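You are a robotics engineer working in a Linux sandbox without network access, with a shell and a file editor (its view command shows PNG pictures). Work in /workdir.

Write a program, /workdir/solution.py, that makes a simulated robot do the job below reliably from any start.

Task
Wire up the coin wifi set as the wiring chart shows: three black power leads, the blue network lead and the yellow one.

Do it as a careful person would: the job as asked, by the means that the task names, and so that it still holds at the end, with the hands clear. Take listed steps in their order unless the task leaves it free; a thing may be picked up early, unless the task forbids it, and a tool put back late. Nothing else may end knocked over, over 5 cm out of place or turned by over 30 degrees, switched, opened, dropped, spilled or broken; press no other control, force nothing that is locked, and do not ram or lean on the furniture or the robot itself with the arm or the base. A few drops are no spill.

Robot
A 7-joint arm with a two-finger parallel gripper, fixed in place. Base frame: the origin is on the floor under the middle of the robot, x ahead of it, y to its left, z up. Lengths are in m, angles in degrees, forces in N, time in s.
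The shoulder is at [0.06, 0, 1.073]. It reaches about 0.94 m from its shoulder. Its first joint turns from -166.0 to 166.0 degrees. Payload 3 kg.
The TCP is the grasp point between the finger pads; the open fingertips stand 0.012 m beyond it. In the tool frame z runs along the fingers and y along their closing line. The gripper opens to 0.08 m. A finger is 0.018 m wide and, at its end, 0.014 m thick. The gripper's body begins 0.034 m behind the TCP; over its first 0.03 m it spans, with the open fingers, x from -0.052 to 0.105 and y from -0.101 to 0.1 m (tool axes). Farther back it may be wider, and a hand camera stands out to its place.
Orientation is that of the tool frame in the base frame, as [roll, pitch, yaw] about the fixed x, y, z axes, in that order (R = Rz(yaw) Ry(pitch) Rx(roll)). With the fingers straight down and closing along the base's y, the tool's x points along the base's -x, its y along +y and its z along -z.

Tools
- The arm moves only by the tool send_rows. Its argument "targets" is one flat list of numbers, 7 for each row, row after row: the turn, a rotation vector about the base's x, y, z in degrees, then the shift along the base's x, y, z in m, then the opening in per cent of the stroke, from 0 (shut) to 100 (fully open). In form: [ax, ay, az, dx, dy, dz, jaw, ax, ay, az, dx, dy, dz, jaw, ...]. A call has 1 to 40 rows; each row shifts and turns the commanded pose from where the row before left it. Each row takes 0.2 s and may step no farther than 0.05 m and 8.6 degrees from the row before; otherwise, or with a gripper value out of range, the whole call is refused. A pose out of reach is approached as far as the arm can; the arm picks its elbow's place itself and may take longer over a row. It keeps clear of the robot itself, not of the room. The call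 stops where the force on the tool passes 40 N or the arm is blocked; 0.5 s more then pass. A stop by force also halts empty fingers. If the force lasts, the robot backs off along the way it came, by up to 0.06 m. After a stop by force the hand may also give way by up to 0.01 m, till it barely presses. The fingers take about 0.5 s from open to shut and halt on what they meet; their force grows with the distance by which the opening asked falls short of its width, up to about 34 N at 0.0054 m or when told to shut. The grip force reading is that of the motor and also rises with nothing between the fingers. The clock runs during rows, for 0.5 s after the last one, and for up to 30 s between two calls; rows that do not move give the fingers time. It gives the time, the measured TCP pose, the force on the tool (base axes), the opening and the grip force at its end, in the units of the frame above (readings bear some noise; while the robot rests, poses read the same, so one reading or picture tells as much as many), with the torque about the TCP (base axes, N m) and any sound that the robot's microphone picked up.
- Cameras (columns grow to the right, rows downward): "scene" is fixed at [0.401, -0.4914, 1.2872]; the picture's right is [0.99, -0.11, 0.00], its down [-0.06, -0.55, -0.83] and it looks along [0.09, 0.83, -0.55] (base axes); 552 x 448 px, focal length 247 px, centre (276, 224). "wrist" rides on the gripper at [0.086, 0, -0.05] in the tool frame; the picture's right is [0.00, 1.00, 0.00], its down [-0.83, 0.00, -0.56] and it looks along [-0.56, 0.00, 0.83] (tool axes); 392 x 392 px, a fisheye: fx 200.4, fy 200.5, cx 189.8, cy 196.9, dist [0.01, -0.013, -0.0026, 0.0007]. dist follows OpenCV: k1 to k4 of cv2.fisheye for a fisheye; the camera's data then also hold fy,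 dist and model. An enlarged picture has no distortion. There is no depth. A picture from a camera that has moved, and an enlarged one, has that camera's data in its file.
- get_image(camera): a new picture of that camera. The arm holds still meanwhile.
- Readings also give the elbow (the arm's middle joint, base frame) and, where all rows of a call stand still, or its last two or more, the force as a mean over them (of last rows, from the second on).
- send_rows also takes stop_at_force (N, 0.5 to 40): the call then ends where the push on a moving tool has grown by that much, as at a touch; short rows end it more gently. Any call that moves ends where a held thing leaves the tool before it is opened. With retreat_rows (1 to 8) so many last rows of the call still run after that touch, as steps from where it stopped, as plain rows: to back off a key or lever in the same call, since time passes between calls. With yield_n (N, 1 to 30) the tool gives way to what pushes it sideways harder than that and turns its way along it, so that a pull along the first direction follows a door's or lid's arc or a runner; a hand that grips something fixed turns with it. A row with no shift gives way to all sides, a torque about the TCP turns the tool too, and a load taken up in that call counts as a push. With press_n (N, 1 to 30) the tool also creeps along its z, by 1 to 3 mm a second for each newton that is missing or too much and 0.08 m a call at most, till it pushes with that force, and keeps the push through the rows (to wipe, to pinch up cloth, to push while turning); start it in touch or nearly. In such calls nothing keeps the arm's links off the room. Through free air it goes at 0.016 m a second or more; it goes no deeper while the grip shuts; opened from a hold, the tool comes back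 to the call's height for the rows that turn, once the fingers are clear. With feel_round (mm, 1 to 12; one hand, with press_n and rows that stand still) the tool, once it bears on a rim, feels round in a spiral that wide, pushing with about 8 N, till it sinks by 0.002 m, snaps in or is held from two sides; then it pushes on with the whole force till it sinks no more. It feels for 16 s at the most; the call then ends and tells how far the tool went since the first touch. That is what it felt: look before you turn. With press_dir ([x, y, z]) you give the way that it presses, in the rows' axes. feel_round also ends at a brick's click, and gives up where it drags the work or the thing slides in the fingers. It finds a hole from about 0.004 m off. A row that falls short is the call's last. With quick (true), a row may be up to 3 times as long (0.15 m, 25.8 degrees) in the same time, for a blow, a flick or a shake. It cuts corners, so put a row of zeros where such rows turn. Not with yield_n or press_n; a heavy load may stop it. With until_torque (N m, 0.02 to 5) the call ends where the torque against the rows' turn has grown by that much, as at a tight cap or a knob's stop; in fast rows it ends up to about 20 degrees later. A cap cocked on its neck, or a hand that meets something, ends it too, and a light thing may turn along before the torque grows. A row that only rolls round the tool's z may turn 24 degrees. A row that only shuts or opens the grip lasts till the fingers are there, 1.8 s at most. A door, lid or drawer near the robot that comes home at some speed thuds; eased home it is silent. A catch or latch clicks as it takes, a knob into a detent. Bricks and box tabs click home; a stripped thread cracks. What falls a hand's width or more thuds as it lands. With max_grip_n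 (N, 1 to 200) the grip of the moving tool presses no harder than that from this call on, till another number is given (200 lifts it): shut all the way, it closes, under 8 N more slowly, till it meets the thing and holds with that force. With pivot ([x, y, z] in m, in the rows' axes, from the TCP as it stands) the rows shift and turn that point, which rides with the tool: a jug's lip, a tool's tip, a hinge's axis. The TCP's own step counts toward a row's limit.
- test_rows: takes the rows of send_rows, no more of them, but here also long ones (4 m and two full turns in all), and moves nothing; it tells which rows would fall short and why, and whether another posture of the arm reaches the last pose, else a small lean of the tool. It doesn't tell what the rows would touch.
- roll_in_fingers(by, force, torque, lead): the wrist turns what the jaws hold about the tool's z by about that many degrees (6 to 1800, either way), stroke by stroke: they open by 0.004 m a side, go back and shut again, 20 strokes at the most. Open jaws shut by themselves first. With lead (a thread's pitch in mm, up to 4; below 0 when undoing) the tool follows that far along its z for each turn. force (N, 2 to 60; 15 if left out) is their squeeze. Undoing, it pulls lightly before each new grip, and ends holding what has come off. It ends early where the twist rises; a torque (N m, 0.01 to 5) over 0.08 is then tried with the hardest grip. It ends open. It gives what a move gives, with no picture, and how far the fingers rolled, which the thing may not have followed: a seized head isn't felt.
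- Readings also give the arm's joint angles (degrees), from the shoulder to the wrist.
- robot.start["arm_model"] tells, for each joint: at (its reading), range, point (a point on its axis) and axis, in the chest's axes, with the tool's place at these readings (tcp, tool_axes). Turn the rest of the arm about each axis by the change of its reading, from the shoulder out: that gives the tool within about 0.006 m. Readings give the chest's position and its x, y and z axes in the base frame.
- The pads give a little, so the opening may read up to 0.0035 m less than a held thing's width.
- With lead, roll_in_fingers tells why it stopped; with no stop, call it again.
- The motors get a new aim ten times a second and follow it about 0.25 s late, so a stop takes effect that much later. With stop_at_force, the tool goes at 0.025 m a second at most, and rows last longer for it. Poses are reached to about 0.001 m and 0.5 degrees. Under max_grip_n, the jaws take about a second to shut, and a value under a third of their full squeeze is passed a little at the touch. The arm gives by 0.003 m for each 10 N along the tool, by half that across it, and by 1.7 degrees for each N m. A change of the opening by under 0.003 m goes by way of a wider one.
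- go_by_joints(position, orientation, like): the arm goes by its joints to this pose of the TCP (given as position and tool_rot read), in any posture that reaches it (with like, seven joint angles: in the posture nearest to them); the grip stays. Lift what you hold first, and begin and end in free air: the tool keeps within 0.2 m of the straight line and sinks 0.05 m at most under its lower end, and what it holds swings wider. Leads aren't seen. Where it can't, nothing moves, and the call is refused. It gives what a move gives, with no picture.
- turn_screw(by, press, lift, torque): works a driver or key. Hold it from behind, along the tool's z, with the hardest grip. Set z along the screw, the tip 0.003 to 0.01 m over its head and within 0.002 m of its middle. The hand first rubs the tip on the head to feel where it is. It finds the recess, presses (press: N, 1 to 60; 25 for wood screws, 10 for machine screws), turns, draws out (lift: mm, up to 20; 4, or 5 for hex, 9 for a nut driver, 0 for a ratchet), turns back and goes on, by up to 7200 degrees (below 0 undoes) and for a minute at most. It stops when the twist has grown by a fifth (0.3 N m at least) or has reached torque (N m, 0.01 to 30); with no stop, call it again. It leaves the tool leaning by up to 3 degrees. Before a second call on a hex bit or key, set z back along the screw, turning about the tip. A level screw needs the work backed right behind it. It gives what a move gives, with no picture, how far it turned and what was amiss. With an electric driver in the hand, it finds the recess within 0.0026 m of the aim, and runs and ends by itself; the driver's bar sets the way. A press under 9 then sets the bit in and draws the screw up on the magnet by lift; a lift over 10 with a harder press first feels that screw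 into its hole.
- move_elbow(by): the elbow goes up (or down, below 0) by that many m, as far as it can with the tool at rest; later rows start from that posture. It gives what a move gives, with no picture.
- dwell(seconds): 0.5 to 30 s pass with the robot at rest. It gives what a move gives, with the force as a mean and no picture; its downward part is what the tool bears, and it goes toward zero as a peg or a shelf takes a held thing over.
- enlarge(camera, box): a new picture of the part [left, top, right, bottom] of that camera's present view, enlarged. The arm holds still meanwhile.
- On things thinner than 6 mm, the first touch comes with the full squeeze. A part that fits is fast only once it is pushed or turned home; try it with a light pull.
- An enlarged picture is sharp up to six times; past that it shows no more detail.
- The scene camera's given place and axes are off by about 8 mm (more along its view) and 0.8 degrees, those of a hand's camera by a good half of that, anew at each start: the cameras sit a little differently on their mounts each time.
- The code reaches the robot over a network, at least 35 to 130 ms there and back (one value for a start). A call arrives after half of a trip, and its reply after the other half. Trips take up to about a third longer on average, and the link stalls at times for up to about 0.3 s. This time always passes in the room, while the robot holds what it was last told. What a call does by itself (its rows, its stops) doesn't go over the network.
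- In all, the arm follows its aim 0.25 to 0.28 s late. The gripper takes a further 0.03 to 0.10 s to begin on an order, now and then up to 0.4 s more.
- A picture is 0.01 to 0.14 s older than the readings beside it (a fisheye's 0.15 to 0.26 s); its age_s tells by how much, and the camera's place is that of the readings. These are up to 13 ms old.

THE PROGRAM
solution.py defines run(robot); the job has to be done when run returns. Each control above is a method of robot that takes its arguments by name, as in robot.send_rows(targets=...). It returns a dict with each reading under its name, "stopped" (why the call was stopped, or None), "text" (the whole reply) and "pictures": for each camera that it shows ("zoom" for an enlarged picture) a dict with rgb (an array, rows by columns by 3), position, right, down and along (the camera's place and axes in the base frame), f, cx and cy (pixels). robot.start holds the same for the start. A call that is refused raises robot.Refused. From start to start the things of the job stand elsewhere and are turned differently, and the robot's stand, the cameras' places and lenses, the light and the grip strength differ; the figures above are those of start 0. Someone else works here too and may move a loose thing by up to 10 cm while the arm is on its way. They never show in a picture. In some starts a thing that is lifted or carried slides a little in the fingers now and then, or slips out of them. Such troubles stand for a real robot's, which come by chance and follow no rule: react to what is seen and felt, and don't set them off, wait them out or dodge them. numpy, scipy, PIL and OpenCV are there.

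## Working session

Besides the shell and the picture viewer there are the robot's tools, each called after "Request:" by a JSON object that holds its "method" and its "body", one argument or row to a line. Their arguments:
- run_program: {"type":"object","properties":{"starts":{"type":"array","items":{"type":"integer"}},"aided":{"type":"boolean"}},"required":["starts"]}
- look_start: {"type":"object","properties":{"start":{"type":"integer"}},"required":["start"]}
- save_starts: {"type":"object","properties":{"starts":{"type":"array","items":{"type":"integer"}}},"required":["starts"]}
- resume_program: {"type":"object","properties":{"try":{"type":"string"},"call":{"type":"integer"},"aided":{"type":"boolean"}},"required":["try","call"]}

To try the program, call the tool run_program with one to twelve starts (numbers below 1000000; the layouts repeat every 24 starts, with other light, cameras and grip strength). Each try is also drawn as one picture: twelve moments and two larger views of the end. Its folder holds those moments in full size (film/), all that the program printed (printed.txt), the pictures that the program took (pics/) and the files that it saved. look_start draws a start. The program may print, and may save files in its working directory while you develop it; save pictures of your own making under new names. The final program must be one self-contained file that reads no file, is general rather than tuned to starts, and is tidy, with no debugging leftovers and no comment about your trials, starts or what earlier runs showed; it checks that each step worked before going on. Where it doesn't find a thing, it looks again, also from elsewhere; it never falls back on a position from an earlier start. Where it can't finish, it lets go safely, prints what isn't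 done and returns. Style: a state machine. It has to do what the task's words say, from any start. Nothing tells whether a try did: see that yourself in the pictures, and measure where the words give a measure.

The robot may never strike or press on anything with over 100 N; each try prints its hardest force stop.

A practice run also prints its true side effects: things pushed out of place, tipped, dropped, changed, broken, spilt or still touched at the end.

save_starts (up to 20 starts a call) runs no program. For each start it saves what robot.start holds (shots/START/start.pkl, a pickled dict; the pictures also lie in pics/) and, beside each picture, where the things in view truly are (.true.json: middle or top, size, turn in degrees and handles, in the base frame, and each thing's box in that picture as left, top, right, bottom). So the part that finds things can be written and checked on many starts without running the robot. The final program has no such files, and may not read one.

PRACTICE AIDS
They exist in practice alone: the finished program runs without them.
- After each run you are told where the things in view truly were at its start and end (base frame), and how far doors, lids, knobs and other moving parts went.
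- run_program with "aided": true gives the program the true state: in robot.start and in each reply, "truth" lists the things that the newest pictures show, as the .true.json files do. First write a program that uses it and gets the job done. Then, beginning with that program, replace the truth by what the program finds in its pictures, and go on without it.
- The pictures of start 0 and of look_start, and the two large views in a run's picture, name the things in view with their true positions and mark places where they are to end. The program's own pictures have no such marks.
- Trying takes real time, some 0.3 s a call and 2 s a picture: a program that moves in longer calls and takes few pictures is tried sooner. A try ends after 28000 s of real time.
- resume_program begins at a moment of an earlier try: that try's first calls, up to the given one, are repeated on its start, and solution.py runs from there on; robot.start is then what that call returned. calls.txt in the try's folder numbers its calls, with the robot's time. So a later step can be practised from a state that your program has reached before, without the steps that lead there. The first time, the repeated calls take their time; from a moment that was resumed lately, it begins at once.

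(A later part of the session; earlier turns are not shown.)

View /workdir/v/a.png

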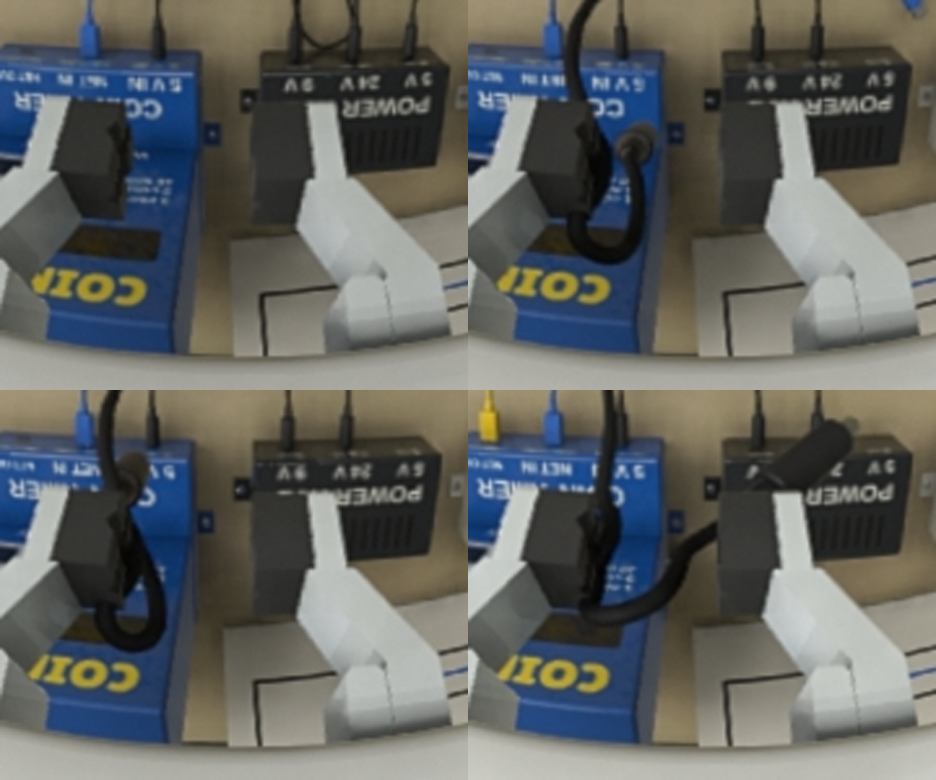

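```bash
cd /workdir && wc -l src/*.py && cat src/a_base.py src/b_coarse.py src/c_arm.py
```

```text
  116 src/a_base.py
   61 src/b_coarse.py
   95 src/c_arm.py
  111 src/d_sockets.py
  191 src/e_sheet.py
  130 src/f_cables.py
  153 src/g_plan.py
  278 src/h_job.py
 1135 total
"""Wire up the coin wifi set: three power leads and two network leads, ten plugs in all."""
import itertools

import cv2
import numpy as np
from scipy import ndimage
from scipy.optimize import least_squares, minimize
from scipy.spatial import cKDTree
from scipy.spatial.transform import Rotation as Rot

UP = np.array([0.0, 0.0, 1.0])
TABLE_Z = 0.74


# ---------------------------------------------------------------- geometry

def unit(v):
    v = np.asarray(v, float)
    return v / (np.linalg.norm(v, axis=-1, keepdims=True) + 1e-12)


def wrap(deg):
    return (deg + 180.0) % 360.0 - 180.0


def heading(deg):
    return np.array([np.cos(np.radians(deg)), np.sin(np.radians(deg)), 0.0])


def bearing(v):
    return float(np.degrees(np.arctan2(v[1], v[0])))


def turn(axis, deg):
    return Rot.from_rotvec(unit(axis) * deg, degrees=True).as_matrix()


def hand_axes(yaw, pitch=0.0, roll=0.0):
    """Fingers down, camera behind and looking along yaw; pitch leans the hand back, roll to the right."""
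    return turn(UP, yaw) @ turn([1, 0, 0], roll) @ turn([0, 1, 0], -pitch) @ np.diag([-1.0, 1.0, -1.0])


class Frame:
    """An upright frame on the table: x into the devices' faces, y to the left, z up."""

    def __init__(self, origin, yaw):
        self.o, self.yaw, self.R = np.array(origin, float), float(yaw), turn(UP, yaw)

    def world(self, p):
        return np.asarray(p, float) @ self.R.T + self.o

    def local(self, p):
        return (np.asarray(p, float) - self.o) @ self.R


class View:
    """A picture with its camera model."""

    def __init__(self, pic, mount=None):
        self.pic, self.rgb = pic, np.ascontiguousarray(pic["rgb"], dtype=np.uint8)
        self.f, self.cx, self.cy = pic["f"], pic["cx"], pic["cy"]
        self.fy = pic.get("fy", self.f)
        self.k = pic["dist"] if pic.get("model") == "fisheye" else None
        u, _, vt = np.linalg.svd(np.array([pic["right"], pic["down"], pic["along"]], float).T)
        self.given = np.array(pic["position"], float), u @ vt
        self.remount(np.zeros(6) if mount is None else mount)

    def remount(self, mount):
        """Correct the camera's place by a shift and a turn in its own axes."""
        p, R = self.given
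        self.p, self.R = p + R @ mount[:3], R @ Rot.from_rotvec(mount[3:6]).as_matrix()
        return self

    def _bend(self, t):
        return 1 + self.k[0] * t ** 2 + self.k[1] * t ** 4 + self.k[2] * t ** 6 + self.k[3] * t ** 8

    def pixel(self, points):
        q = (np.asarray(points, float) - self.p) @ self.R
        if self.k is None:
            s = 1 / np.maximum(q[..., 2], 1e-4)
        else:
            r = np.hypot(q[..., 0], q[..., 1]) + 1e-12
            t = np.minimum(np.arctan2(r, q[..., 2]), 1.7)
            s = t * self._bend(t) / r
        return np.stack([self.f * s * q[..., 0] + self.cx, self.fy * s * q[..., 1] + self.cy], -1)

    def ray(self, uv):
        uv = np.asarray(uv, float)
        x, y = (uv[..., 0] - self.cx) / self.f, (uv[..., 1] - self.cy) / self.fy
        z = np.ones_like(x)
        if self.k is not None:
            t = r = np.hypot(x, y) + 1e-12
            for _ in range(6):
                t = r / self._bend(t)
            x, y, z = np.sin(t) * x / r, np.sin(t) * y / r, np.cos(t)
        return unit(np.stack([x, y, z], -1) @ self.R.T)

    def on_plane(self, uv, point, normal=UP):
        r = self.ray(uv)
        return self.p + r * (((np.asarray(point) - self.p) @ normal) / (r @ normal))[..., None]

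    def sample(self, points, image=None):
        """Picture values at a 2-D grid of points."""
        uv = (self.pixel(points) - 0.5).clip(-50, 3000).astype(np.float32)
        return cv2.remap(self.rgb if image is None else image, uv[..., 0], uv[..., 1], cv2.INTER_LINEAR)

    def hull(self, points, mask, value=1):
        """Paint the outline of a convex body into mask."""
        uv = (self.pixel(points).clip(-2000, 2000) * 8 - 4).astype(np.int32)
        cv2.fillConvexPoly(mask, cv2.convexHull(uv), value, shift=3)
        return mask


def box_edges(x0, x1, y0, y1, z0, z1, n=4):
    c = np.array([[x, y, z] for x in (x0, x1) for y in (y0, y1) for z in (z0, z1)])
    return np.vstack([np.linspace(c[i], c[j], n) for i in range(8) for j in range(i) if i ^ j in (1, 2, 4)])


# ---------------------------------------------------------------- finding the row of devices

def blue_mask(rgb):
    a = rgb.astype(float)
    return (a[..., 2] > 1.5 * a[..., 0] + 8) & (a[..., 2] > 1.18 * a[..., 1])


def clear_pixels(view):
    """Pixels that show the room, not the lens's rim or the open hand."""
    v, u = np.mgrid[:view.rgb.shape[0], :view.rgb.shape[1]]
    if view.k is None:
        return np.ones(u.shape, bool)
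    side = abs(u - view.cx)
    return (np.hypot(u - view.cx, v - view.cy) < 205) & (v < 335) & ~((v > 245) & (side > 62) & (v > 130 + side))


def find_row(views):
    """Rough frame of the row from the outlines of the blue coin timer and the black hub, with its misfit."""
    timer = [box_edges(0, 0.16, -0.092, 0.092, 0, 0.055), box_edges(0.06, 0.16, -0.092, 0.092, 0.055, 0.26)]
    hub, apron = box_edges(0, 0.08, 0.16, 0.29, 0, 0.055), box_edges(-0.2, -0.01, -0.15, 0.3, 0, 0)
    seen = []
    for view in views:
        m = cv2.morphologyEx(blue_mask(view.rgb).astype(np.uint8), cv2.MORPH_CLOSE, np.ones((5, 5)))
        n, label, stats, middle = cv2.connectedComponentsWithStats(cv2.morphologyEx(m, cv2.MORPH_OPEN, np.ones((5, 5))))
        if n < 2 or stats[1:, 4].max() < 300:
            continue
        k = 1 + stats[1:, 4].argmax()
        a, clear = view.rgb.astype(float), clear_pixels(view)
        grey = a.mean(2)
        level = np.percentile(grey[clear], 85)
        wood = (a[..., 1] > 1.12 * a[..., 2]) & (grey > 0.6 * level)
        blue = ndimage.binary_fill_holes(label == k)
        seen.append((view, clear, blue & clear, (grey < 0.45 * level) & ~blue, wood, middle[k]))
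    if not seen:
        return None, 9.0

    def misfit(q):
        frame, total = Frame([q[0], q[1], TABLE_Z], q[2]), 0.0
        for view, clear, blue, dark, wood, _ in seen:
            def outline(*bodies):
                m = np.zeros(clear.shape, np.uint8)
                for body in bodies:
                    view.hull(frame.world(body), m)
                return m.view(bool) & clear
            t = outline(*timer)
            total += 1 - np.count_nonzero(t & blue) / max(1, np.count_nonzero(t | blue))
            for body, expected in ((hub, dark), (apron, wood)):
                m = outline(body) & ~t
                total += 0.4 * (np.count_nonzero(m & ~expected) + 50) / (np.count_nonzero(m) + 100)
        return total / len(seen)

    c = seen[0][0].on_plane(seen[0][5], [0, 0, TABLE_Z + 0.11])
    steps = (-0.08, -0.04, 0.0, 0.04, 0.08)
    guesses = [np.r_[(c - 0.09 * heading(a))[:2] + [dx, dy], a]
               for a in bearing(c) + np.arange(-75, 76, 15) for dx in steps for dy in steps]
    spread = np.vstack([np.zeros(3), np.diag([0.02, 0.02, 10.0])])
    best = min((minimize(misfit, g, method="Nelder-Mead", options=dict(initial_simplex=g + spread, maxfev=120))
                for g in sorted(guesses, key=misfit)[:4]), key=lambda r: r.fun)
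    return Frame([best.x[0], best.x[1], TABLE_Z], best.x[2]), best.fun


# ---------------------------------------------------------------- the arm

CAMERA = np.array([0.086, 0.0, -0.05])      # in the tool frame
STROKE = 0.08


class Arm:
    """Moves the hand to poses given as a place and (yaw, pitch, roll) in its frame, and takes pictures."""

    def __init__(self, robot):
        self.robot, self.mount, self.opening, self.heard = robot, np.zeros(6), STROKE, ""
        self.frame, self.angles = Frame(np.zeros(3), 0), np.zeros(3)
        self.note(robot.start)

    def note(self, reply):
        self.reply, self.gap, self.stopped = reply, reply["finger_gap"], reply.get("stopped")
        self.heard += str(reply.get("heard", ""))
        self.work_in(self.frame)

    def work_in(self, frame):
        self.frame, self.p = frame, frame.local(self.reply["position"])
        self.R = frame.R.T @ Rot.from_euler("xyz", self.reply["tool_rot"], degrees=True).as_matrix()
        self.force = np.array(self.reply.get("mean force", self.reply["contact_force"])) @ frame.R
        yaw, roll, pitch = Rot.from_matrix(self.R @ np.diag([-1.0, 1.0, -1.0])).as_euler("ZXY", degrees=True)
        self.angles = np.array([self.angles[0] + wrap(yaw - self.angles[0]), -pitch, roll])

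    def wrist_yaw(self, p, yaw):
        """The turn count of yaw that lies best within the wrist's range at p."""
        middle = bearing(self.frame.world(p) - [0.06, 0, 0]) + 45 - self.frame.yaw
        return middle + wrap(yaw - middle)

    def rows(self, stops, step=0.035, spin=7.5):
        """Rows that lead through the stops, each a place and its angles."""
        p, angles, out = self.p, self.angles, []
        for q, b in stops:
            q, b = np.array(q, float), angles if b is None else np.array(b, float)
            n = int(np.ceil(max(np.linalg.norm(q - p) / step, np.linalg.norm(b - angles) / spin, 1)))
            axes = [hand_axes(*a) for a in np.linspace(angles, b, n + 1)]
            out += [np.r_[Rot.from_matrix(R1 @ R0.T).as_rotvec(degrees=True), (q - p) / n]
                    for R0, R1 in zip(axes, axes[1:])]
            p, angles = q, b
        return out

    def send(self, rows, **options):
        """Run rows; False if they were stopped."""
        rows = (np.reshape(rows, (-1, 2, 3)) @ self.frame.R.T).reshape(-1, 6)
        rows = np.c_[rows, np.full(len(rows), 100 * self.opening / STROKE)]
        for k in range(0, len(rows), 20):
            self.note(self.robot.send_rows(targets=rows[k:k + 20].ravel().tolist(), **options))
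            if self.stopped:
                return False
        return True

    def move(self, p, angles=None, step=0.035, spin=7.5, **options):
        return self.send(self.rows([(p, angles)], step, spin), **options)

    def settle(self, p, angles, tolerance=0.0005):
        """Take out what is left of the error after a move."""
        for _ in range(4):
            if np.linalg.norm(p - self.p) < tolerance and abs(angles - self.angles).max() < 0.6:
                break
            if not self.move(p, angles, step=0.004):
                return False
        return True

    def press(self, way, force, rows, **options):
        """Creep along way until the hand pushes with that force."""
        return self.send(np.zeros((rows, 6)), press_n=force, press_dir=(self.frame.R @ way).tolist(), **options)

    def grip(self, opening):
        self.opening = opening
        self.send(np.zeros((2, 6)))

    def rest(self, seconds=0.5):
        self.note(self.robot.dwell(seconds=seconds))

    def look(self):
        self.rest()
        return View(self.robot.get_image(camera="wrist")["pictures"]["wrist"], self.mount)

    def zoom(self, wide, points):
        """An enlarged picture of the smallest square of the wide view that holds the points."""
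        def window(rays):
            q = unit(rays).reshape(-1, 3) @ wide.R
            q = q[:, :2] / np.maximum(q[:, 2:], 0.2)
            return np.r_[(q.min(0) + q.max(0)) / 2, np.ptp(q, axis=0).max()]

        points, corners = self.frame.world(points), np.array([[-1, -1], [1, -1], [-1, 1], [1, 1]])
        wanted, middle = window(points - wide.p), wide.pixel(points).reshape(-1, 2).mean(0)
        q = least_squares(lambda q: window(wide.ray(q[:2] + q[2] * corners)) - wanted, np.r_[middle, 15]).x
        size = np.array(wide.rgb.shape[1::-1])
        box = np.round(q[:2].clip(10, size - 10) + max(q[2], 10) * corners[[0, 3]]).clip(0, size)
        return View(self.robot.enlarge(camera="wrist", box=box.astype(int).ravel().tolist())["pictures"]["zoom"], self.mount)
```

```bash
cd /workdir && cat src/d_sockets.py src/e_sheet.py
```

```text
# ---------------------------------------------------------------- sockets

# The set, left to right: each socket's kind and its place along the row.
SOCKETS = {
    "modem 9 V": ("power", 0.450), "modem LAN": ("net", 0.390),
    "hub 5 V": ("power", 0.275), "hub 24 V": ("power", 0.225), "hub 9 V": ("power", 0.175),
    "timer 5 V": ("power", 0.060), "timer NET IN": ("net", 0.0), "timer NET OUT": ("net", -0.060),
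    "aerial LAN": ("net", -0.177), "aerial 24 V": ("power", -0.233),
}
SOCKET_Z = 0.025
HOLE = {"power": (0.0033, 0.0033), "net": (0.0066, 0.0046)}      # half width and half height


def hole_outline(kind):
    """Points on a hole's edge with their outward normals, side by side in four equal groups."""
    a, b = HOLE[kind]
    if kind == "power":
        t = np.radians(np.arange(32) * 11.25 - 39.375)
        normals = np.c_[np.cos(t), np.sin(t)]
        return normals * a, normals
    normals = np.repeat([[1.0, 0], [0, 1], [-1, 0], [0, -1]], 8, axis=0)
    along = np.tile(np.linspace(-0.75, 0.75, 8), 4)[:, None] * normals[:, ::-1]
    return (normals + along) * [a, b], normals


def face_picture(view, row, centre, half, res):
    """Log brightness of the face plane round centre (row frame): columns run along y, rows along z."""
    ny, nz = int(half[0] / res), int(half[1] / res)
    y, z = np.meshgrid(np.arange(-ny, ny + 1) * res, np.arange(-nz, nz + 1) * res)
    light = view.rgb[..., :2].astype(np.float32) @ np.float32([0.7, 0.3])
    return view.sample(row.world(centre + np.stack([0 * y, y, z], -1)), light), np.array([ny, nz])


def hole_response(face, kind, res):
    """How well a dark hole with a lighter rim fits at each pixel, judged by its weakest side."""
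    g = cv2.GaussianBlur(np.log(face + 12), (0, 0), 0.0003 / res)
    gy, gz = (cv2.Sobel(g, cv2.CV_32F, *d, scale=0.000125 / res) for d in ((1, 0), (0, 1)))
    points, normals = hole_outline(kind)
    sides, r = [], int(0.008 / res)
    for side in np.arange(32).reshape(4, 8):
        slope = normals[side].mean(0)
        kernel = np.zeros((2 * r + 1, 2 * r + 1), np.float32)
        np.add.at(kernel, tuple(np.round(points[side] / res + r).astype(int).T[::-1]), 1 / 8)
        edge = cv2.filter2D(float(slope[0]) * gy + float(slope[1]) * gz, -1, kernel)
        sides.append(cv2.dilate(edge, np.ones((3, 3))))
    return 0.75 * np.min(sides, axis=0) + 0.25 * np.mean(sides, axis=0)


def centre_hole(view, row, centre, kind):
    """The hole's middle on the face plane from its edge, to a fraction of a pixel; None if no edge fits."""
    res = 0.0001
    face, mid = face_picture(view, row, centre, (0.010, 0.008), res)
    face = cv2.GaussianBlur(face, (0, 0), 1.5)
    points, normals = hole_outline(kind)
    t = np.arange(-14, 15) * res
    at = (points[:, None] + normals[:, None] * t[:, None]) / res + mid
    slope = np.gradient(ndimage.map_coordinates(face, [at[..., 1], at[..., 0]], order=1), axis=1)
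    weight = np.maximum(slope - 0.6 * slope.max(1, keepdims=True), 0) + 1e-9
    edge = (weight * t).sum(1) / weight.sum(1)
    A = np.c_[normals, normals ** 2]
    fit = least_squares(lambda q: (A @ q - edge) / 0.00015, np.zeros(4), loss="cauchy", x_scale=0.001)
    if np.mean(abs(fit.fun) < 2) < 0.75:
        return None
    return centre + np.r_[0, fit.x[:2]]


def find_sockets(view, row, expected, reach):
    """Pixels of the sockets of one device, each within reach of its expected place (row frame)."""
    res, maps = 0.0004, {}
    for name, centre in expected.items():
        face, mid = face_picture(view, row, centre, (reach + 0.012, reach + 0.010), res)
        maps[name] = hole_response(face, SOCKETS[name][0], res)
    total = sum(np.sqrt(cv2.dilate(m, np.ones((11, 11))).clip(0, 0.6)) for m in maps.values())
    y, z = np.meshgrid(np.arange(total.shape[1]) - mid[0], np.arange(total.shape[0]) - mid[1])
    total[np.maximum(abs(y), abs(z)) > reach / res] = 0
    best = np.unravel_index(cv2.GaussianBlur(total, (0, 0), 2).argmax(), total.shape)
    found = {}
    for name, m in maps.items():
        m = np.where(np.hypot(y - y[best], z - z[best]) < 0.005 / res, cv2.GaussianBlur(m, (0, 0), 1), 0)
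        k = np.unravel_index(m.argmax(), m.shape)
        centre = expected[name] + np.array([0, y[k], z[k]]) * res
        for _ in range(2):
            if centre is not None:
                centre = centre_hole(view, row, centre, SOCKETS[name][0])
        if m[k] > 0.06 and centre is not None:
            found[name] = view.pixel(row.world(centre))
    return found


def socket_place(name):
    return np.array([0.0, SOCKETS[name][1], SOCKET_Z])


def adjust(sightings, row):
    """Row frame and camera mount that best explain the sockets' pixels; also the misses in mm."""
    def misses(q):
        frame, out = Frame(row.o + q[6:9], row.yaw + np.degrees(q[9])), []
        for view, name, uv in sightings:
            p = frame.world(socket_place(name))
            out.append((view.remount(q).pixel(p) - uv) / view.f * np.linalg.norm(p - view.p) * 1000)
        return frame, np.ravel(out)

    def residuals(q):
        frame, miss = misses(q)
        return np.r_[miss / 0.2, q[:3] / 0.005, q[3:6] / 0.01, (frame.o[2] - TABLE_Z) / 0.005]

    q = least_squares(residuals, np.zeros(10), loss="soft_l1", x_scale=0.001).x
    frame, miss = misses(q)
    return frame, q[:6], np.linalg.norm(miss.reshape(-1, 2), axis=1)


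# ---------------------------------------------------------------- the table seen from above

TABLE_EDGE = -0.30      # the table's front edge in the row frame
CABLE_Z, PLUG_Z = 0.002, 0.006


def ramp(x, zero, one):
    return np.clip((x - zero) / (one - zero), 0, 1)


def over_wood(rgb, table, res):
    """A picture of the table divided by the bare wood's own colour and shading."""
    a = rgb.astype(np.float32) + 3
    small = cv2.resize(np.dstack([a, table.astype(np.float32)]), None, fx=0.25, fy=0.25, interpolation=cv2.INTER_AREA)
    light, tint, wood = np.log(small[..., 1]), np.log(small[..., 1:3] / small[..., :1]), small[..., 3] > 0.99
    if wood.any():
        wood &= light > np.percentile(light[wood], 70) - 0.5
        wood &= abs(tint - np.median(tint[wood], axis=0)).max(2) < 0.10
    small *= (cv2.erode(wood.astype(np.float32), np.ones((3, 3))) + 1e-4 * wood)[..., None]
    small = cv2.GaussianBlur(small, (0, 0), 0.002 / res) + 0.02 * cv2.GaussianBlur(small, (0, 0), 0.008 / res)
    small += 1e-4 * small.mean((0, 1)) + 1e-12
    return a / cv2.resize(small[..., :3] / small[..., 3:], a.shape[1::-1])


class Sheet:
    """Enlarged pictures from one place, laid on the table in the row frame and sorted by colour."""

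    def __init__(self, views, row, lo, hi, res):
        self.lo, self.res, self.eye = np.array(lo, float), res, row.local(views[0].p)
        self.shape = tuple(int(n) for n in np.ceil((np.array(hi) - lo) / res))
        x = self.lo[0] + np.arange(self.shape[0])[:, None] * res
        table = ((x > TABLE_EDGE + 0.003) & (x < -0.001)).astype(np.float32)
        total, weight = np.zeros(self.shape + (3,), np.float32), np.zeros(self.shape, np.float32)
        for view in views:
            lens = np.array([[view.f, 0, view.cx - 0.5], [0, view.fy, view.cy - 0.5], [0, 0, 1]])
            H = lens @ view.R.T @ np.c_[row.R[:, 1] * res, row.R[:, 0] * res, row.world([*lo, CABLE_Z]) - view.p]
            fade = np.outer(*(ramp(np.minimum(np.arange(n), np.arange(n)[::-1]), 1, 25) for n in view.rgb.shape[:2]))
            rgb, inside = (cv2.warpPerspective(image, H, self.shape[::-1], flags=cv2.INTER_LINEAR | cv2.WARP_INVERSE_MAP)
                           for image in (view.rgb, fade.astype(np.float32)))
            inside *= table
            left, top, width, height = cv2.boundingRect((inside > 0).view(np.uint8))
            if min(width, height) > 24:
                part = np.s_[top:top + height, left:left + width]
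                total[part] += inside[part][..., None] * over_wood(rgb[part], inside[part] > 0, res)
                weight[part] += inside[part]
        self.seen = (weight > 0).astype(np.float32)
        r, g, b = cv2.split((total + 1e-9) / (weight[..., None] + 1e-9))
        cool, warm = ramp(b / r, 1.7, 2.3), (r + g) / 2 - b
        blue, yellow = ramp(b - r, 0.1, 0.5) * cool, ramp(warm, 0.15, 0.55)
        dark, grey = ramp(g, 0.8, 0.45), ramp(b / r, 1.02, 1.22)
        plain = 1 - np.maximum(cool, ramp(warm, 0.1, 0.3))
        black = np.maximum(dark * (0.35 + 0.65 * grey), ramp(b / r, 1.15, 1.3) * ramp(r, 0.9, 0.6)) * plain
        self.ink = {"black": black, "blue": blue, "yellow": yellow}
        self.signed = {name: (ink - 0.5) * self.seen for name, ink in self.ink.items()}
        self.metal = np.maximum(grey * ramp(b, 0.45, 0.7), ramp(np.minimum(r, b), 1.1, 1.3)) * (1 - yellow)
        self.thing = np.maximum(np.maximum(black, self.metal), np.maximum(blue, yellow))

    def place(self, index):
        return self.lo + np.asarray(index) * self.res

    def flat(self, points):
        """Where points in the room show on the sheet (x, y)."""
        points = np.asarray(points, float)
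        return self.eye[:2] + (points - self.eye)[..., :2] * (self.eye[2] - CABLE_Z) / (self.eye[2] - points[..., 2:])

    def lift(self, xy, z):
        """The point at height z that shows at xy."""
        return np.r_[self.eye[:2] + (xy - self.eye[:2]) * (self.eye[2] - z) / (self.eye[2] - CABLE_Z), z]

    def at(self, layer, xy):
        """Values of a layer at a 2-D grid of places."""
        k = ((xy - self.lo) / self.res).astype(np.float32)
        return cv2.remap(layer, k[..., 1], k[..., 0], cv2.INTER_LINEAR)


# ---------------------------------------------------------------- plugs

def barrel(x0, r0, x1, r1):
    t = np.arange(12) * np.pi / 6
    return np.vstack([np.c_[np.full(12, x), r * np.cos(t), r * np.sin(t)] for x, r in ((x0, r0), (x1, r1))])


def block(x0, x1, y, z):
    return box_edges(x0, x1, -y, y, -z, z, n=2)


# Each kind's tip, body and boot about the plug's middle, with x towards the tip.
SHAPES = {
    "power": (barrel(0.0135, 0.0027, 0.022, 0.0025), barrel(-0.0135, 0.006, 0.0135, 0.006),
              barrel(-0.023, 0.003, -0.0135, 0.0044)),
    "net": (block(0.013, 0.025, 0.0058, 0.004), block(-0.013, 0.013, 0.0073, 0.0056),
            barrel(-0.023, 0.003, -0.013, 0.0044)),
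}
KIND = {"black": "power", "blue": "net", "yellow": "net"}
HALF_WIDTH = {"power": 0.006, "net": 0.0075}


class Plug:
    """A plug's middle and the way that its tip points, in the row frame."""

    def __init__(self, colour, p, yaw, score=0.0):
        self.colour, self.kind, self.p, self.yaw, self.score = colour, KIND[colour], np.array(p, float), wrap(yaw), score

    def parts(self):
        return [self.p + shape @ turn(UP, self.yaw).T for shape in SHAPES[self.kind]]

    def axis(self, back=0.013, ahead=0.013):
        return self.p + np.linspace(-back, ahead, 9)[:, None] * heading(self.yaw)

    def rear(self):
        return self.p - 0.023 * heading(self.yaw)

    def offset(self, other):
        """How far the ends of two plugs lie from each other."""
        return np.linalg.norm(self.axis() - other.axis(), axis=1).max()


def stencil(sheet, plug):
    """Masks of a plug's tip, its coloured part and the rim round it as the sheet shows them, along its own axes."""
    half = np.round(np.array([0.036, 0.019]) / sheet.res).astype(int)
    masks = []
    for part in plug.parts():
        k = (sheet.flat(part) - sheet.flat(plug.p)) @ turn(UP, plug.yaw)[:2, :2] / sheet.res + half
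        fine = np.zeros(3 * (2 * half + 1), np.uint8)
        cv2.fillConvexPoly(fine, cv2.convexHull(np.round(3 * k[:, ::-1] + 1).astype(np.int32)), 1)
        masks.append(cv2.resize(fine.astype(np.float32), None, fx=1 / 3, fy=1 / 3, interpolation=cv2.INTER_AREA))
    tip, body, boot = masks
    solid = np.maximum(body, boot)
    away = cv2.distanceTransform((np.maximum(solid, tip) < 0.5).astype(np.uint8), cv2.DIST_L2, 3) * sheet.res
    u, v = (np.indices(tip.shape) - half[:, None, None]) * sheet.res
    rim = (away < 0.0035) * (1 - np.maximum(solid, tip)) * (u > u[boot > 0.5].min() + 0.001)
    return tip * (1 - solid), solid, rim.astype(np.float32), u, v


def fit_plug(sheet, plug, reach=0.008, swing=18):
    """The plug moved to where its outline fits the sheet best, with a score from 0 to about 1."""
    for shift, angles in ((reach, np.arange(-swing, swing + 1, 6)), (0.003, np.arange(-4, 5, 1.0))):
        tip, solid, rim, u, v = stencil(sheet, plug)
        middle, n = sheet.flat(plug.p), int(shift / sheet.res)
        grid = (np.dstack(np.indices(np.add(tip.shape, 2 * n))) - np.array(tip.shape) // 2 - n) * sheet.res
        fits = []
        for angle in angles:
            xy = middle + grid @ turn(UP, plug.yaw + angle)[:2, :2].T
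            fit = cv2.matchTemplate(sheet.at(sheet.signed[plug.colour], xy), solid - 0.9 * rim, cv2.TM_CCORR) / solid.sum()
            if plug.kind == "power":
                fit += 0.2 * cv2.matchTemplate(sheet.at(sheet.metal, xy), tip / tip.sum(), cv2.TM_CCORR)
            fits.append(fit)
        fits = np.array(fits)
        weight = np.maximum(fits - fits.max() + 0.01, 0)
        a, i, j = ndimage.center_of_mass(weight)
        yaw = plug.yaw + np.interp(a, np.arange(len(angles)), angles)
        middle = middle + turn(UP, yaw)[:2, :2] @ (np.array([i, j]) - n) * sheet.res
        plug = Plug(plug.colour, sheet.lift(middle, plug.p[2]), yaw)
    xy = middle + np.dstack([u, v]) @ turn(UP, plug.yaw)[:2, :2].T
    colour, metal, seen = (sheet.at(layer, xy) for layer in (sheet.ink[plug.colour], sheet.metal, sheet.seen))

    def share(layer, mask):
        return float((layer * mask).sum() / ((mask * (0.2 + 0.8 * seen)).sum() + 1e-6))

    flanks = [share(colour, solid * (side * v > 0.003) * (end * u > 0)) for side in (-1, 1) for end in (-1, 1)]
    plug.score = (0.6 * share(colour, solid) + 0.4 * np.sort(flanks)[:2].mean() - 0.4 * share(colour, rim)
                  - 0.3 * share(colour, rim * (u > 0.014)) + 0.5 * min(share(metal, tip), 0.4)
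                  - 0.6 * (1 - share(colour, solid * (u < -0.017))) - 0.1)
    return plug


def find_plugs(sheet, colour, count, taken=()):
    """Up to count loose plugs of a colour, the clearest first; taken are plugs already known."""
    step = 0.002 / sheet.res
    ink = cv2.resize(sheet.ink[colour], None, fx=1 / step, fy=1 / step, interpolation=cv2.INTER_AREA)
    grid, width = (np.dstack(np.indices((17, 17))) - 8) * 0.002, HALF_WIDTH[KIND[colour]]
    best, way = np.zeros_like(ink), np.zeros_like(ink)
    for yaw in range(0, 180, 15):
        u, v = abs(grid @ turn(UP, yaw)[:2, :2]).transpose(2, 0, 1)
        core = ramp(u, 0.014, 0.012) * ramp(v, width + 0.0005, width - 0.0015)
        rim = ramp(u, 0.014, 0.012) * ramp(abs(v - width - 0.003), 0.003, 0.001)
        fit = cv2.filter2D(ink, -1, (core / core.sum() - 0.5 * rim / rim.sum()).astype(np.float32))
        way[fit > best], best = yaw, np.maximum(best, fit)
    peaks = np.argwhere((best == cv2.dilate(best, np.ones((5, 5)))) & (best > 0.4))
    fits = []
    for i, j in sorted(peaks, key=lambda k: -best[tuple(k)])[:2 * count + len(taken) + 4]:
        p = sheet.lift(sheet.place((np.array([i, j]) + 0.5) * step), PLUG_Z)
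        fits += [fit_plug(sheet, Plug(colour, p, way[i, j] + flip)) for flip in (0, 180)]
    found = []
    for plug in sorted(fits, key=lambda f: -f.score):
        others = [sheet.flat(other.axis(0.02, 0.016)) for other in (*taken, *found)]
        if plug.score > 0.35 and all(cKDTree(o).query(sheet.flat(plug.axis(0.008, 0.008)))[0].min() > 0.007 for o in others):
            found.append(plug)
    return found[:count]
```

```bash
cd /workdir && cat src/f_cables.py src/g_plan.py
```

```text
# ---------------------------------------------------------------- following cables

CABLE_LENGTH = {"black": 0.555, "blue": 0.535, "yellow": 0.358}      # from boot to boot
STRIDE = 0.003


def cable_costs(sheet, colour, plugs):
    """What it costs to follow a cable across each spot: nothing on it, a little where it may be hidden."""
    own = cv2.GaussianBlur(sheet.ink[colour], (0, 0), 0.001 / sheet.res)
    cover = np.max([ink for name, ink in sheet.ink.items() if name != colour], axis=0)
    bodies = np.zeros(sheet.shape, np.float32)
    for plug in plugs:
        for part in plug.parts()[:2]:
            k = (sheet.flat(part) - sheet.lo) / sheet.res
            cv2.fillConvexPoly(bodies, cv2.convexHull(np.round(k[:, ::-1]).astype(np.int32)), 1)
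    cover = cv2.dilate(np.maximum(cover, bodies), np.ones((3, 3)))
    return np.minimum(3 * ramp(own * (1 - bodies), 0.8, 0.0) ** 2, 3 - 2.4 * cover)


def follow(sheet, costs, colour, plug, others):
    """Follow the cable from a plug along all its likely ways.

    Gives the best (cost, path) to each of the other plugs, and the (cost, path) of ways that leave the picture.
    """
    turns = np.radians([-28, -16, -8, -3, 0, 3, 8, 16, 28])
    bend = 1.5 * abs(turns) + 7 * turns ** 2
    mouths = np.array([sheet.flat(other.rear()) for other in others]).reshape(-1, 2)
    inward = np.radians([other.yaw for other in others])
    xy = sheet.flat(plug.rear()) + np.array([[0, 0], [1, 0], [-1, 0], [0, 1], [0, -1]]) * 0.0015
    way, cost = np.full(5, np.radians(plug.yaw + 180)), np.zeros(5)
    trail, joins, exits = [], {}, {}

    def path(step, k):
        points = []
        for places, parents in trail[step::-1]:
            points.append(places[k])
            k = parents[k]
        return np.array(points[::-1])

    for step in range(int(1.2 * CABLE_LENGTH[colour] / STRIDE)):
        parent = np.repeat(np.arange(len(way)), len(turns))
        way, cost = (way[:, None] + turns).ravel(), (cost[:, None] + bend).ravel()
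        xy = xy[parent] + STRIDE * np.c_[np.cos(way), np.sin(way)]
        k = tuple(np.clip(np.round((xy - sheet.lo) / sheet.res).astype(int), 0, np.array(sheet.shape) - 1).T)
        cost = cost + costs[k]
        order = np.argsort(cost)
        order = order[cost[order] < cost.min() + 14]
        cells = np.floor(np.c_[xy / 0.0012, way % (2 * np.pi) / 0.14])[order] @ [1e7, 1e3, 1]
        keep = order[np.sort(np.unique(cells, return_index=True)[1])][:900]
        gone = (sheet.seen[k] == 0)[keep] | (xy[keep] < sheet.lo).any(1) | (xy[keep] > sheet.place(sheet.shape)).any(1)
        xy, way, cost = xy[keep], way[keep], cost[keep]
        trail.append((xy, parent[keep]))
        for i in np.flatnonzero(gone)[:20]:
            spot = tuple(np.round(xy[i] / 0.01))
            if cost[i] < exits.get(spot, (np.inf,))[0]:
                exits[spot] = cost[i], step, i
        miss = np.linalg.norm(xy[:, None] - mouths, axis=2)
        total = cost[:, None] + (miss / 0.003) ** 2 + 14 * (1 - np.cos(way[:, None] - inward))
        total += min((((step + 1) * STRIDE - CABLE_LENGTH[colour]) / 0.014) ** 2, 12)
        for j, i in enumerate(total.argmin(0)):
            if miss[i, j] < 0.006 and total[i, j] < joins.get(j, (np.inf,))[0]:
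                joins[j] = total[i, j], step, i
        cost = np.where(gone, np.inf, cost)
        if cost.min() > 90:
            break
    return ({j: (c, path(step, i)) for j, (c, step, i) in joins.items()},
            [(c, path(step, i)) for c, step, i in sorted(exits.values())[:6]])


def link_costs(sheet, ends, plugs):
    """For each two black plugs, how unlikely it looks that one cable joins them."""
    costs, links = cable_costs(sheet, "black", plugs), np.full((6, 6), 32.0)
    traced = [follow(sheet, costs, "black", end, ends) for end in ends]
    for i, j in itertools.combinations(range(len(ends)), 2):
        ways = [50.0] + [traced[a][0][b][0] for a, b in ((i, j), (j, i)) if b in traced[a][0]]
        for (cost_a, a), (cost_b, b) in itertools.product(traced[i][1], traced[j][1]):
            apart = np.linalg.norm(a[-1] - b[-1])
            if apart > 0.003 and (len(a) + len(b)) * STRIDE + apart < CABLE_LENGTH["black"] + 0.02:
                ways.append(cost_a + cost_b + 14 + 20 * apart)
        links[i, j] = links[j, i] = min(ways)
    return links


class Pairing:
    """Which of the six black plugs share a lead, judged from the cables and from how the plugs have moved."""

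    ORDERS = np.array(list(itertools.permutations(range(6))))
    WAYS = np.array([m for m in ORDERS if (m[m] == range(6)).all() and (m != range(6)).all()])

    def __init__(self):
        self.ends, self.handled, self.cost = None, [], np.zeros(len(self.WAYS))

    def moved(self, plug, now):
        """The hand has taken this plug and left it as now (None: nobody knows where)."""
        for i, end in enumerate(self.ends or ()):
            if end is plug:
                self.ends[i] = now
                self.handled.append(i)

    def update(self, ends, links):
        ends = (ends + [None] * 6)[:6]

        def apart(old, new):
            return np.array([[a.offset(b) if a and b else np.nan for b in new] for a in old])

        if self.ends is None:
            beside = np.nan_to_num(np.clip((apart(ends, ends) - 0.05) / 0.015, 0, 5), nan=3)
            prior = beside[range(6), self.WAYS].sum(1) / 2
        else:
            shift, prior = apart(self.ends, ends), np.full(len(self.WAYS), np.inf)
            dragged, disturbed = (np.nan_to_num((shift > 0.004) * np.minimum(base + shift / scale, top), nan=4)
                                  for base, scale, top in ((1, 0.08, 5), (3, 0.025, 9)))
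            same = (self.WAYS[:, self.ORDERS][:, None] == self.ORDERS[:, self.WAYS].swapaxes(0, 1)).all(3)
            for k, way in enumerate(self.WAYS):
                move = np.where(np.isin(way, self.handled)[:, None], dragged, disturbed)
                total = self.cost[k] + move[range(6), self.ORDERS].sum(1)
                prior = np.minimum(prior, np.where(same[:, k], total, np.inf).min(1))
        seen = links[range(6), self.WAYS].sum(1) / 2
        cost = prior + np.maximum(seen - seen.min() - 3, 0)
        self.ends, self.handled, self.cost = ends, [], np.minimum(cost - cost.min(), 25)

    def mate(self, plug):
        return self.ends[self.WAYS[self.cost.argmin()][self.ends.index(plug)]]

    def margin(self, plug):
        """How much less likely any other mate of this plug is."""
        mates = self.WAYS[:, self.ends.index(plug)]
        return self.cost[mates != mates[self.cost.argmin()]].min()


# ---------------------------------------------------------------- room for the hand

# What stands on the table, as x0, x1, y0, y1 and height in the row frame.
FIXTURES = np.array([
    [0.0, 0.10, 0.355, 0.485, 0.0555], [0.065, 0.10, 0.355, 0.485, 0.18],        # modem and its rods
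    [0.0, 0.09, 0.145, 0.305, 0.0555],                                           # hub
    [0.0, 0.17, -0.095, 0.095, 0.0555], [0.06, 0.17, -0.095, 0.095, 0.28],       # timer and its tower
    [0.0, 0.10, -0.265, -0.145, 0.0555], [0.04, 0.09, -0.235, -0.175, 0.28],     # aerial and its mast
    [0.11, 0.50, -0.50, 0.80, 0.30],                                             # chart
])


def box_skin(x0, x1, y0, y1, z0, z1, step=0.012):
    ticks = [np.linspace(a, b, 2 + int((b - a) / step)) for a, b in ((x0, x1), (y0, y1), (z0, z1))]
    points = np.stack(np.meshgrid(*ticks), -1).reshape(-1, 3)
    return points[((points == points.min(0)) | (points == points.max(0))).any(1)]


HAND = np.vstack([box_skin(-0.022, 0.022, -0.101, 0.101, -0.05, -0.034),
                  box_skin(-0.033, 0.033, -0.101, 0.101, -0.10, -0.05, 0.02),
                  box_skin(-0.052, -0.03, -0.04, 0.04, -0.11, -0.052, 0.02),
                  box_skin(0.03, 0.108, -0.03, 0.03, -0.11, -0.041, 0.02),
                  box_skin(-0.05, 0.05, -0.05, 0.05, -0.30, -0.10, 0.03)])
TIP_Z = 0.0122      # the fingertips in the tool frame


def fingertips(inner, outer):
    """Points on the ends of both fingers, from inner to outer away from the hand's middle."""
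    x, y = np.meshgrid(np.linspace(-0.009, 0.009, 10), np.linspace(inner, outer, 2 + int((outer - inner) / 0.0015)))
    return np.vstack([np.c_[x.ravel(), side * y.ravel(), np.full(x.size, TIP_Z)] for side in (-1, 1)])


class Room:
    """How low the hand may go over the devices and the plugs in them."""

    def __init__(self, plugged=()):
        plugs = [[-0.040, 0, plug.p[1] - 0.007, plug.p[1] + 0.007, SOCKET_Z + 0.007] for plug in plugged]
        self.boxes = np.vstack([FIXTURES, *plugs]) + [-0.003, 0.003, -0.003, 0.003, 0.001]

    def lowest(self, xy, angles, opening):
        """The least height of the TCP at xy."""
        y = opening / 2 + np.array([[0, 0.007, 0.014], [0, 0.012, 0.024]])
        fingers = [[x, side * b, z] for x in (-0.0095, 0, 0.0095) for side in (-1, 1)
                   for z, row in zip((TIP_Z, -0.012), y) for b in row]
        points = np.vstack([HAND, fingers]) @ hand_axes(*angles).T + [xy[0], xy[1], 0]
        floor = -points[:len(HAND), 2].min() + 0.015
        x, y, z = points[points[:, 0] > -0.045].T[..., None]
        x0, x1, y0, y1, top = self.boxes.T
        return np.max((top - z) * ((x > x0) & (x < x1) & (y > y0) & (y < y1)), initial=floor)

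    def free(self, stops, opening):
        """Whether the straight ways between the stops keep clear."""
        for (p, a), (q, b) in zip(stops, stops[1:]):
            n = int(max(np.linalg.norm((q - p)[:2]) / 0.008, abs(b - a).max() / 4))
            for t in np.linspace(0, 1, n + 2)[1:-1] if n else ():
                at = p + t * (q - p)
                if at[2] < self.lowest(at, a + t * (b - a), opening) + 0.006:
                    return False
        return True

    def route(self, start, goal, opening, height):
        """Stops from start to goal: straight if that is clear, else by way of the open table."""
        (p, a), (q, b) = ((np.array(place, float), np.array(angles, float)) for place, angles in (start, goal))
        for x, z in itertools.product((1.0, -0.09, -0.14), (height, 0.11, 0.2)):
            over_p, over_q = (np.r_[s[:2], max(s[2], z)] for s in (p, q))
            out_p, out_q = (np.r_[min(s[0], x), s[1:]] for s in (over_p, over_q))
            stops = [(p, a), (over_p, a), (out_p, a), (out_q, b), (over_q, b), (q, b)]
            if self.free(stops, opening):
                break
        return [s for before, s in zip(stops, stops[1:]) if not all(map(np.allclose, before, s))] or [(q, b)]


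# ---------------------------------------------------------------- choosing a grasp

DEEPEST = {"power": 0.0118, "net": 0.0140}      # how far past the TCP a plug's middle may lie and still hold
GRIP_BACK = 0.002                               # the TCP goes this far behind the plug's middle


def relief(sheet, target, plugs):
    """Heights of what lies on the table round the target."""
    def paint(layer, xy, value):
        k = np.round((xy - sheet.lo) / sheet.res).astype(np.int32)
        cv2.fillConvexPoly(layer, cv2.convexHull(k[:, ::-1].copy()), value)

    def disc(size):
        return cv2.getStructuringElement(cv2.MORPH_ELLIPSE, (int(size / sheet.res) | 1,) * 2)

    known, tall = np.zeros(sheet.shape, np.uint8), np.zeros(sheet.shape, np.float32)
    for plug in plugs:
        for part in plug.parts():
            paint(known, sheet.flat(part), 1)
            if plug is not target and plug.p[2] < 0.015:
                paint(tall, part[:, :2], float(part[:, 2].max()))
    rest = (sheet.thing > 0.6) & (cv2.dilate(known, disc(0.003)) == 0)
    cables = cv2.morphologyEx(rest.view(np.uint8), cv2.MORPH_OPEN, disc(0.002))
    heaps = cv2.morphologyEx(cables, cv2.MORPH_OPEN, disc(0.011))
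    return cv2.dilate(np.maximum(tall, 0.0042 * cables + 0.007 * heaps).astype(np.float32), disc(0.002))


class Grasp:
    """Where the fingers come down, and where they shut after sliding along the plug."""

    def __init__(self, cost, key, angles, opening, land, shut):
        self.cost, self.key, self.angles, self.opening, self.land, self.shut = cost, key, angles, opening, land, shut
        self.backwards = key[0] != 0


def plan_grasp(sheet, heights, room, plug, failed=()):
    """The safest grasp of a plug that is not among the failed ones, or None."""
    def standing(xy, tips):
        """The least height of the TCP that keeps these fingertip points off the things below."""
        return float((sheet.at(heights, (xy + tips[:, :2])[None])[0].clip(0.0008) + 0.0002 - tips[:, 2]).max())

    half, way, best = HALF_WIDTH[plug.kind], heading(plug.yaw), None
    rolls = (0, 4, -4, 8, -8, 12, -12) + ((17, -17) if plug.kind == "net" else ())
    slides = (0, 0.004, -0.004, 0.02, -0.02, 0.03, -0.03, 0.04, -0.04, 0.05, -0.05)
    for flip, roll, play, slide in itertools.product((0, 180), rolls, (0.004, 0.002), slides):
        key = flip, int(np.sign(slide) * (abs(slide) > 0.01)), abs(roll) > 0
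        cost = flip / 25 + abs(roll) / 5 + (play < 0.003) * 0.7 + (abs(slide) > 0.01) * 2 + 40 * abs(slide)
        cost += 5 * list(failed).count(key)
        if best and cost >= best.cost:
            continue
        angles, opening = np.array([plug.yaw + flip, 0.0, roll]), 2 * (half + play)
        R = hand_axes(*angles)
        tips, sweep = (fingertips(inner, opening / 2 + 0.0135) @ R.T for inner in (opening / 2, half + 0.002))
        shut = plug.p - GRIP_BACK * way - 0.010 * R[:, 2]
        land = shut + slide * way
        top = plug.p[2] + DEEPEST[plug.kind] * -R[2, 2]
        z = standing(land[:2], tips)
        if z > top:
            continue
        z = max(z, *(room.lowest(p, angles, opening) for p in (land, shut)))
        if z > top:
            continue
        passing = [standing(p[:2], sweep) for p in np.linspace(land, shut, 4)]
        if z < max(passing) <= top:
            z = max(passing)
        cost += 2.0 * (max(passing) > top) + 3.0 * (passing[-1] > z and abs(slide) < 0.01) + 400 * (z - 0.013)
        if not best or cost < best.cost:
            best = Grasp(cost, key, angles, opening, np.r_[land[:2], z], np.r_[shut[:2], z])
    return best


def free_spot(sheet, heights, near, anchor, reach):
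    """An empty place well out from the devices, close to near and within reach of the anchor."""
    space = cv2.distanceTransform(((heights < 0.001) & (sheet.seen > 0)).view(np.uint8), cv2.DIST_L2, 3) * sheet.res
    spots = np.dstack(np.meshgrid(np.arange(-0.23, -0.11, 0.01), np.arange(-0.30, 0.55, 0.01)))
    cost = np.linalg.norm(spots - near[:2], axis=2) - 6 * np.minimum(sheet.at(space, spots), 0.032)
    if anchor is not None:
        cost += 10 * np.maximum(np.linalg.norm(spots - anchor[:2], axis=2) - reach, 0)
    return spots.reshape(-1, 2)[cost.argmin()]
```

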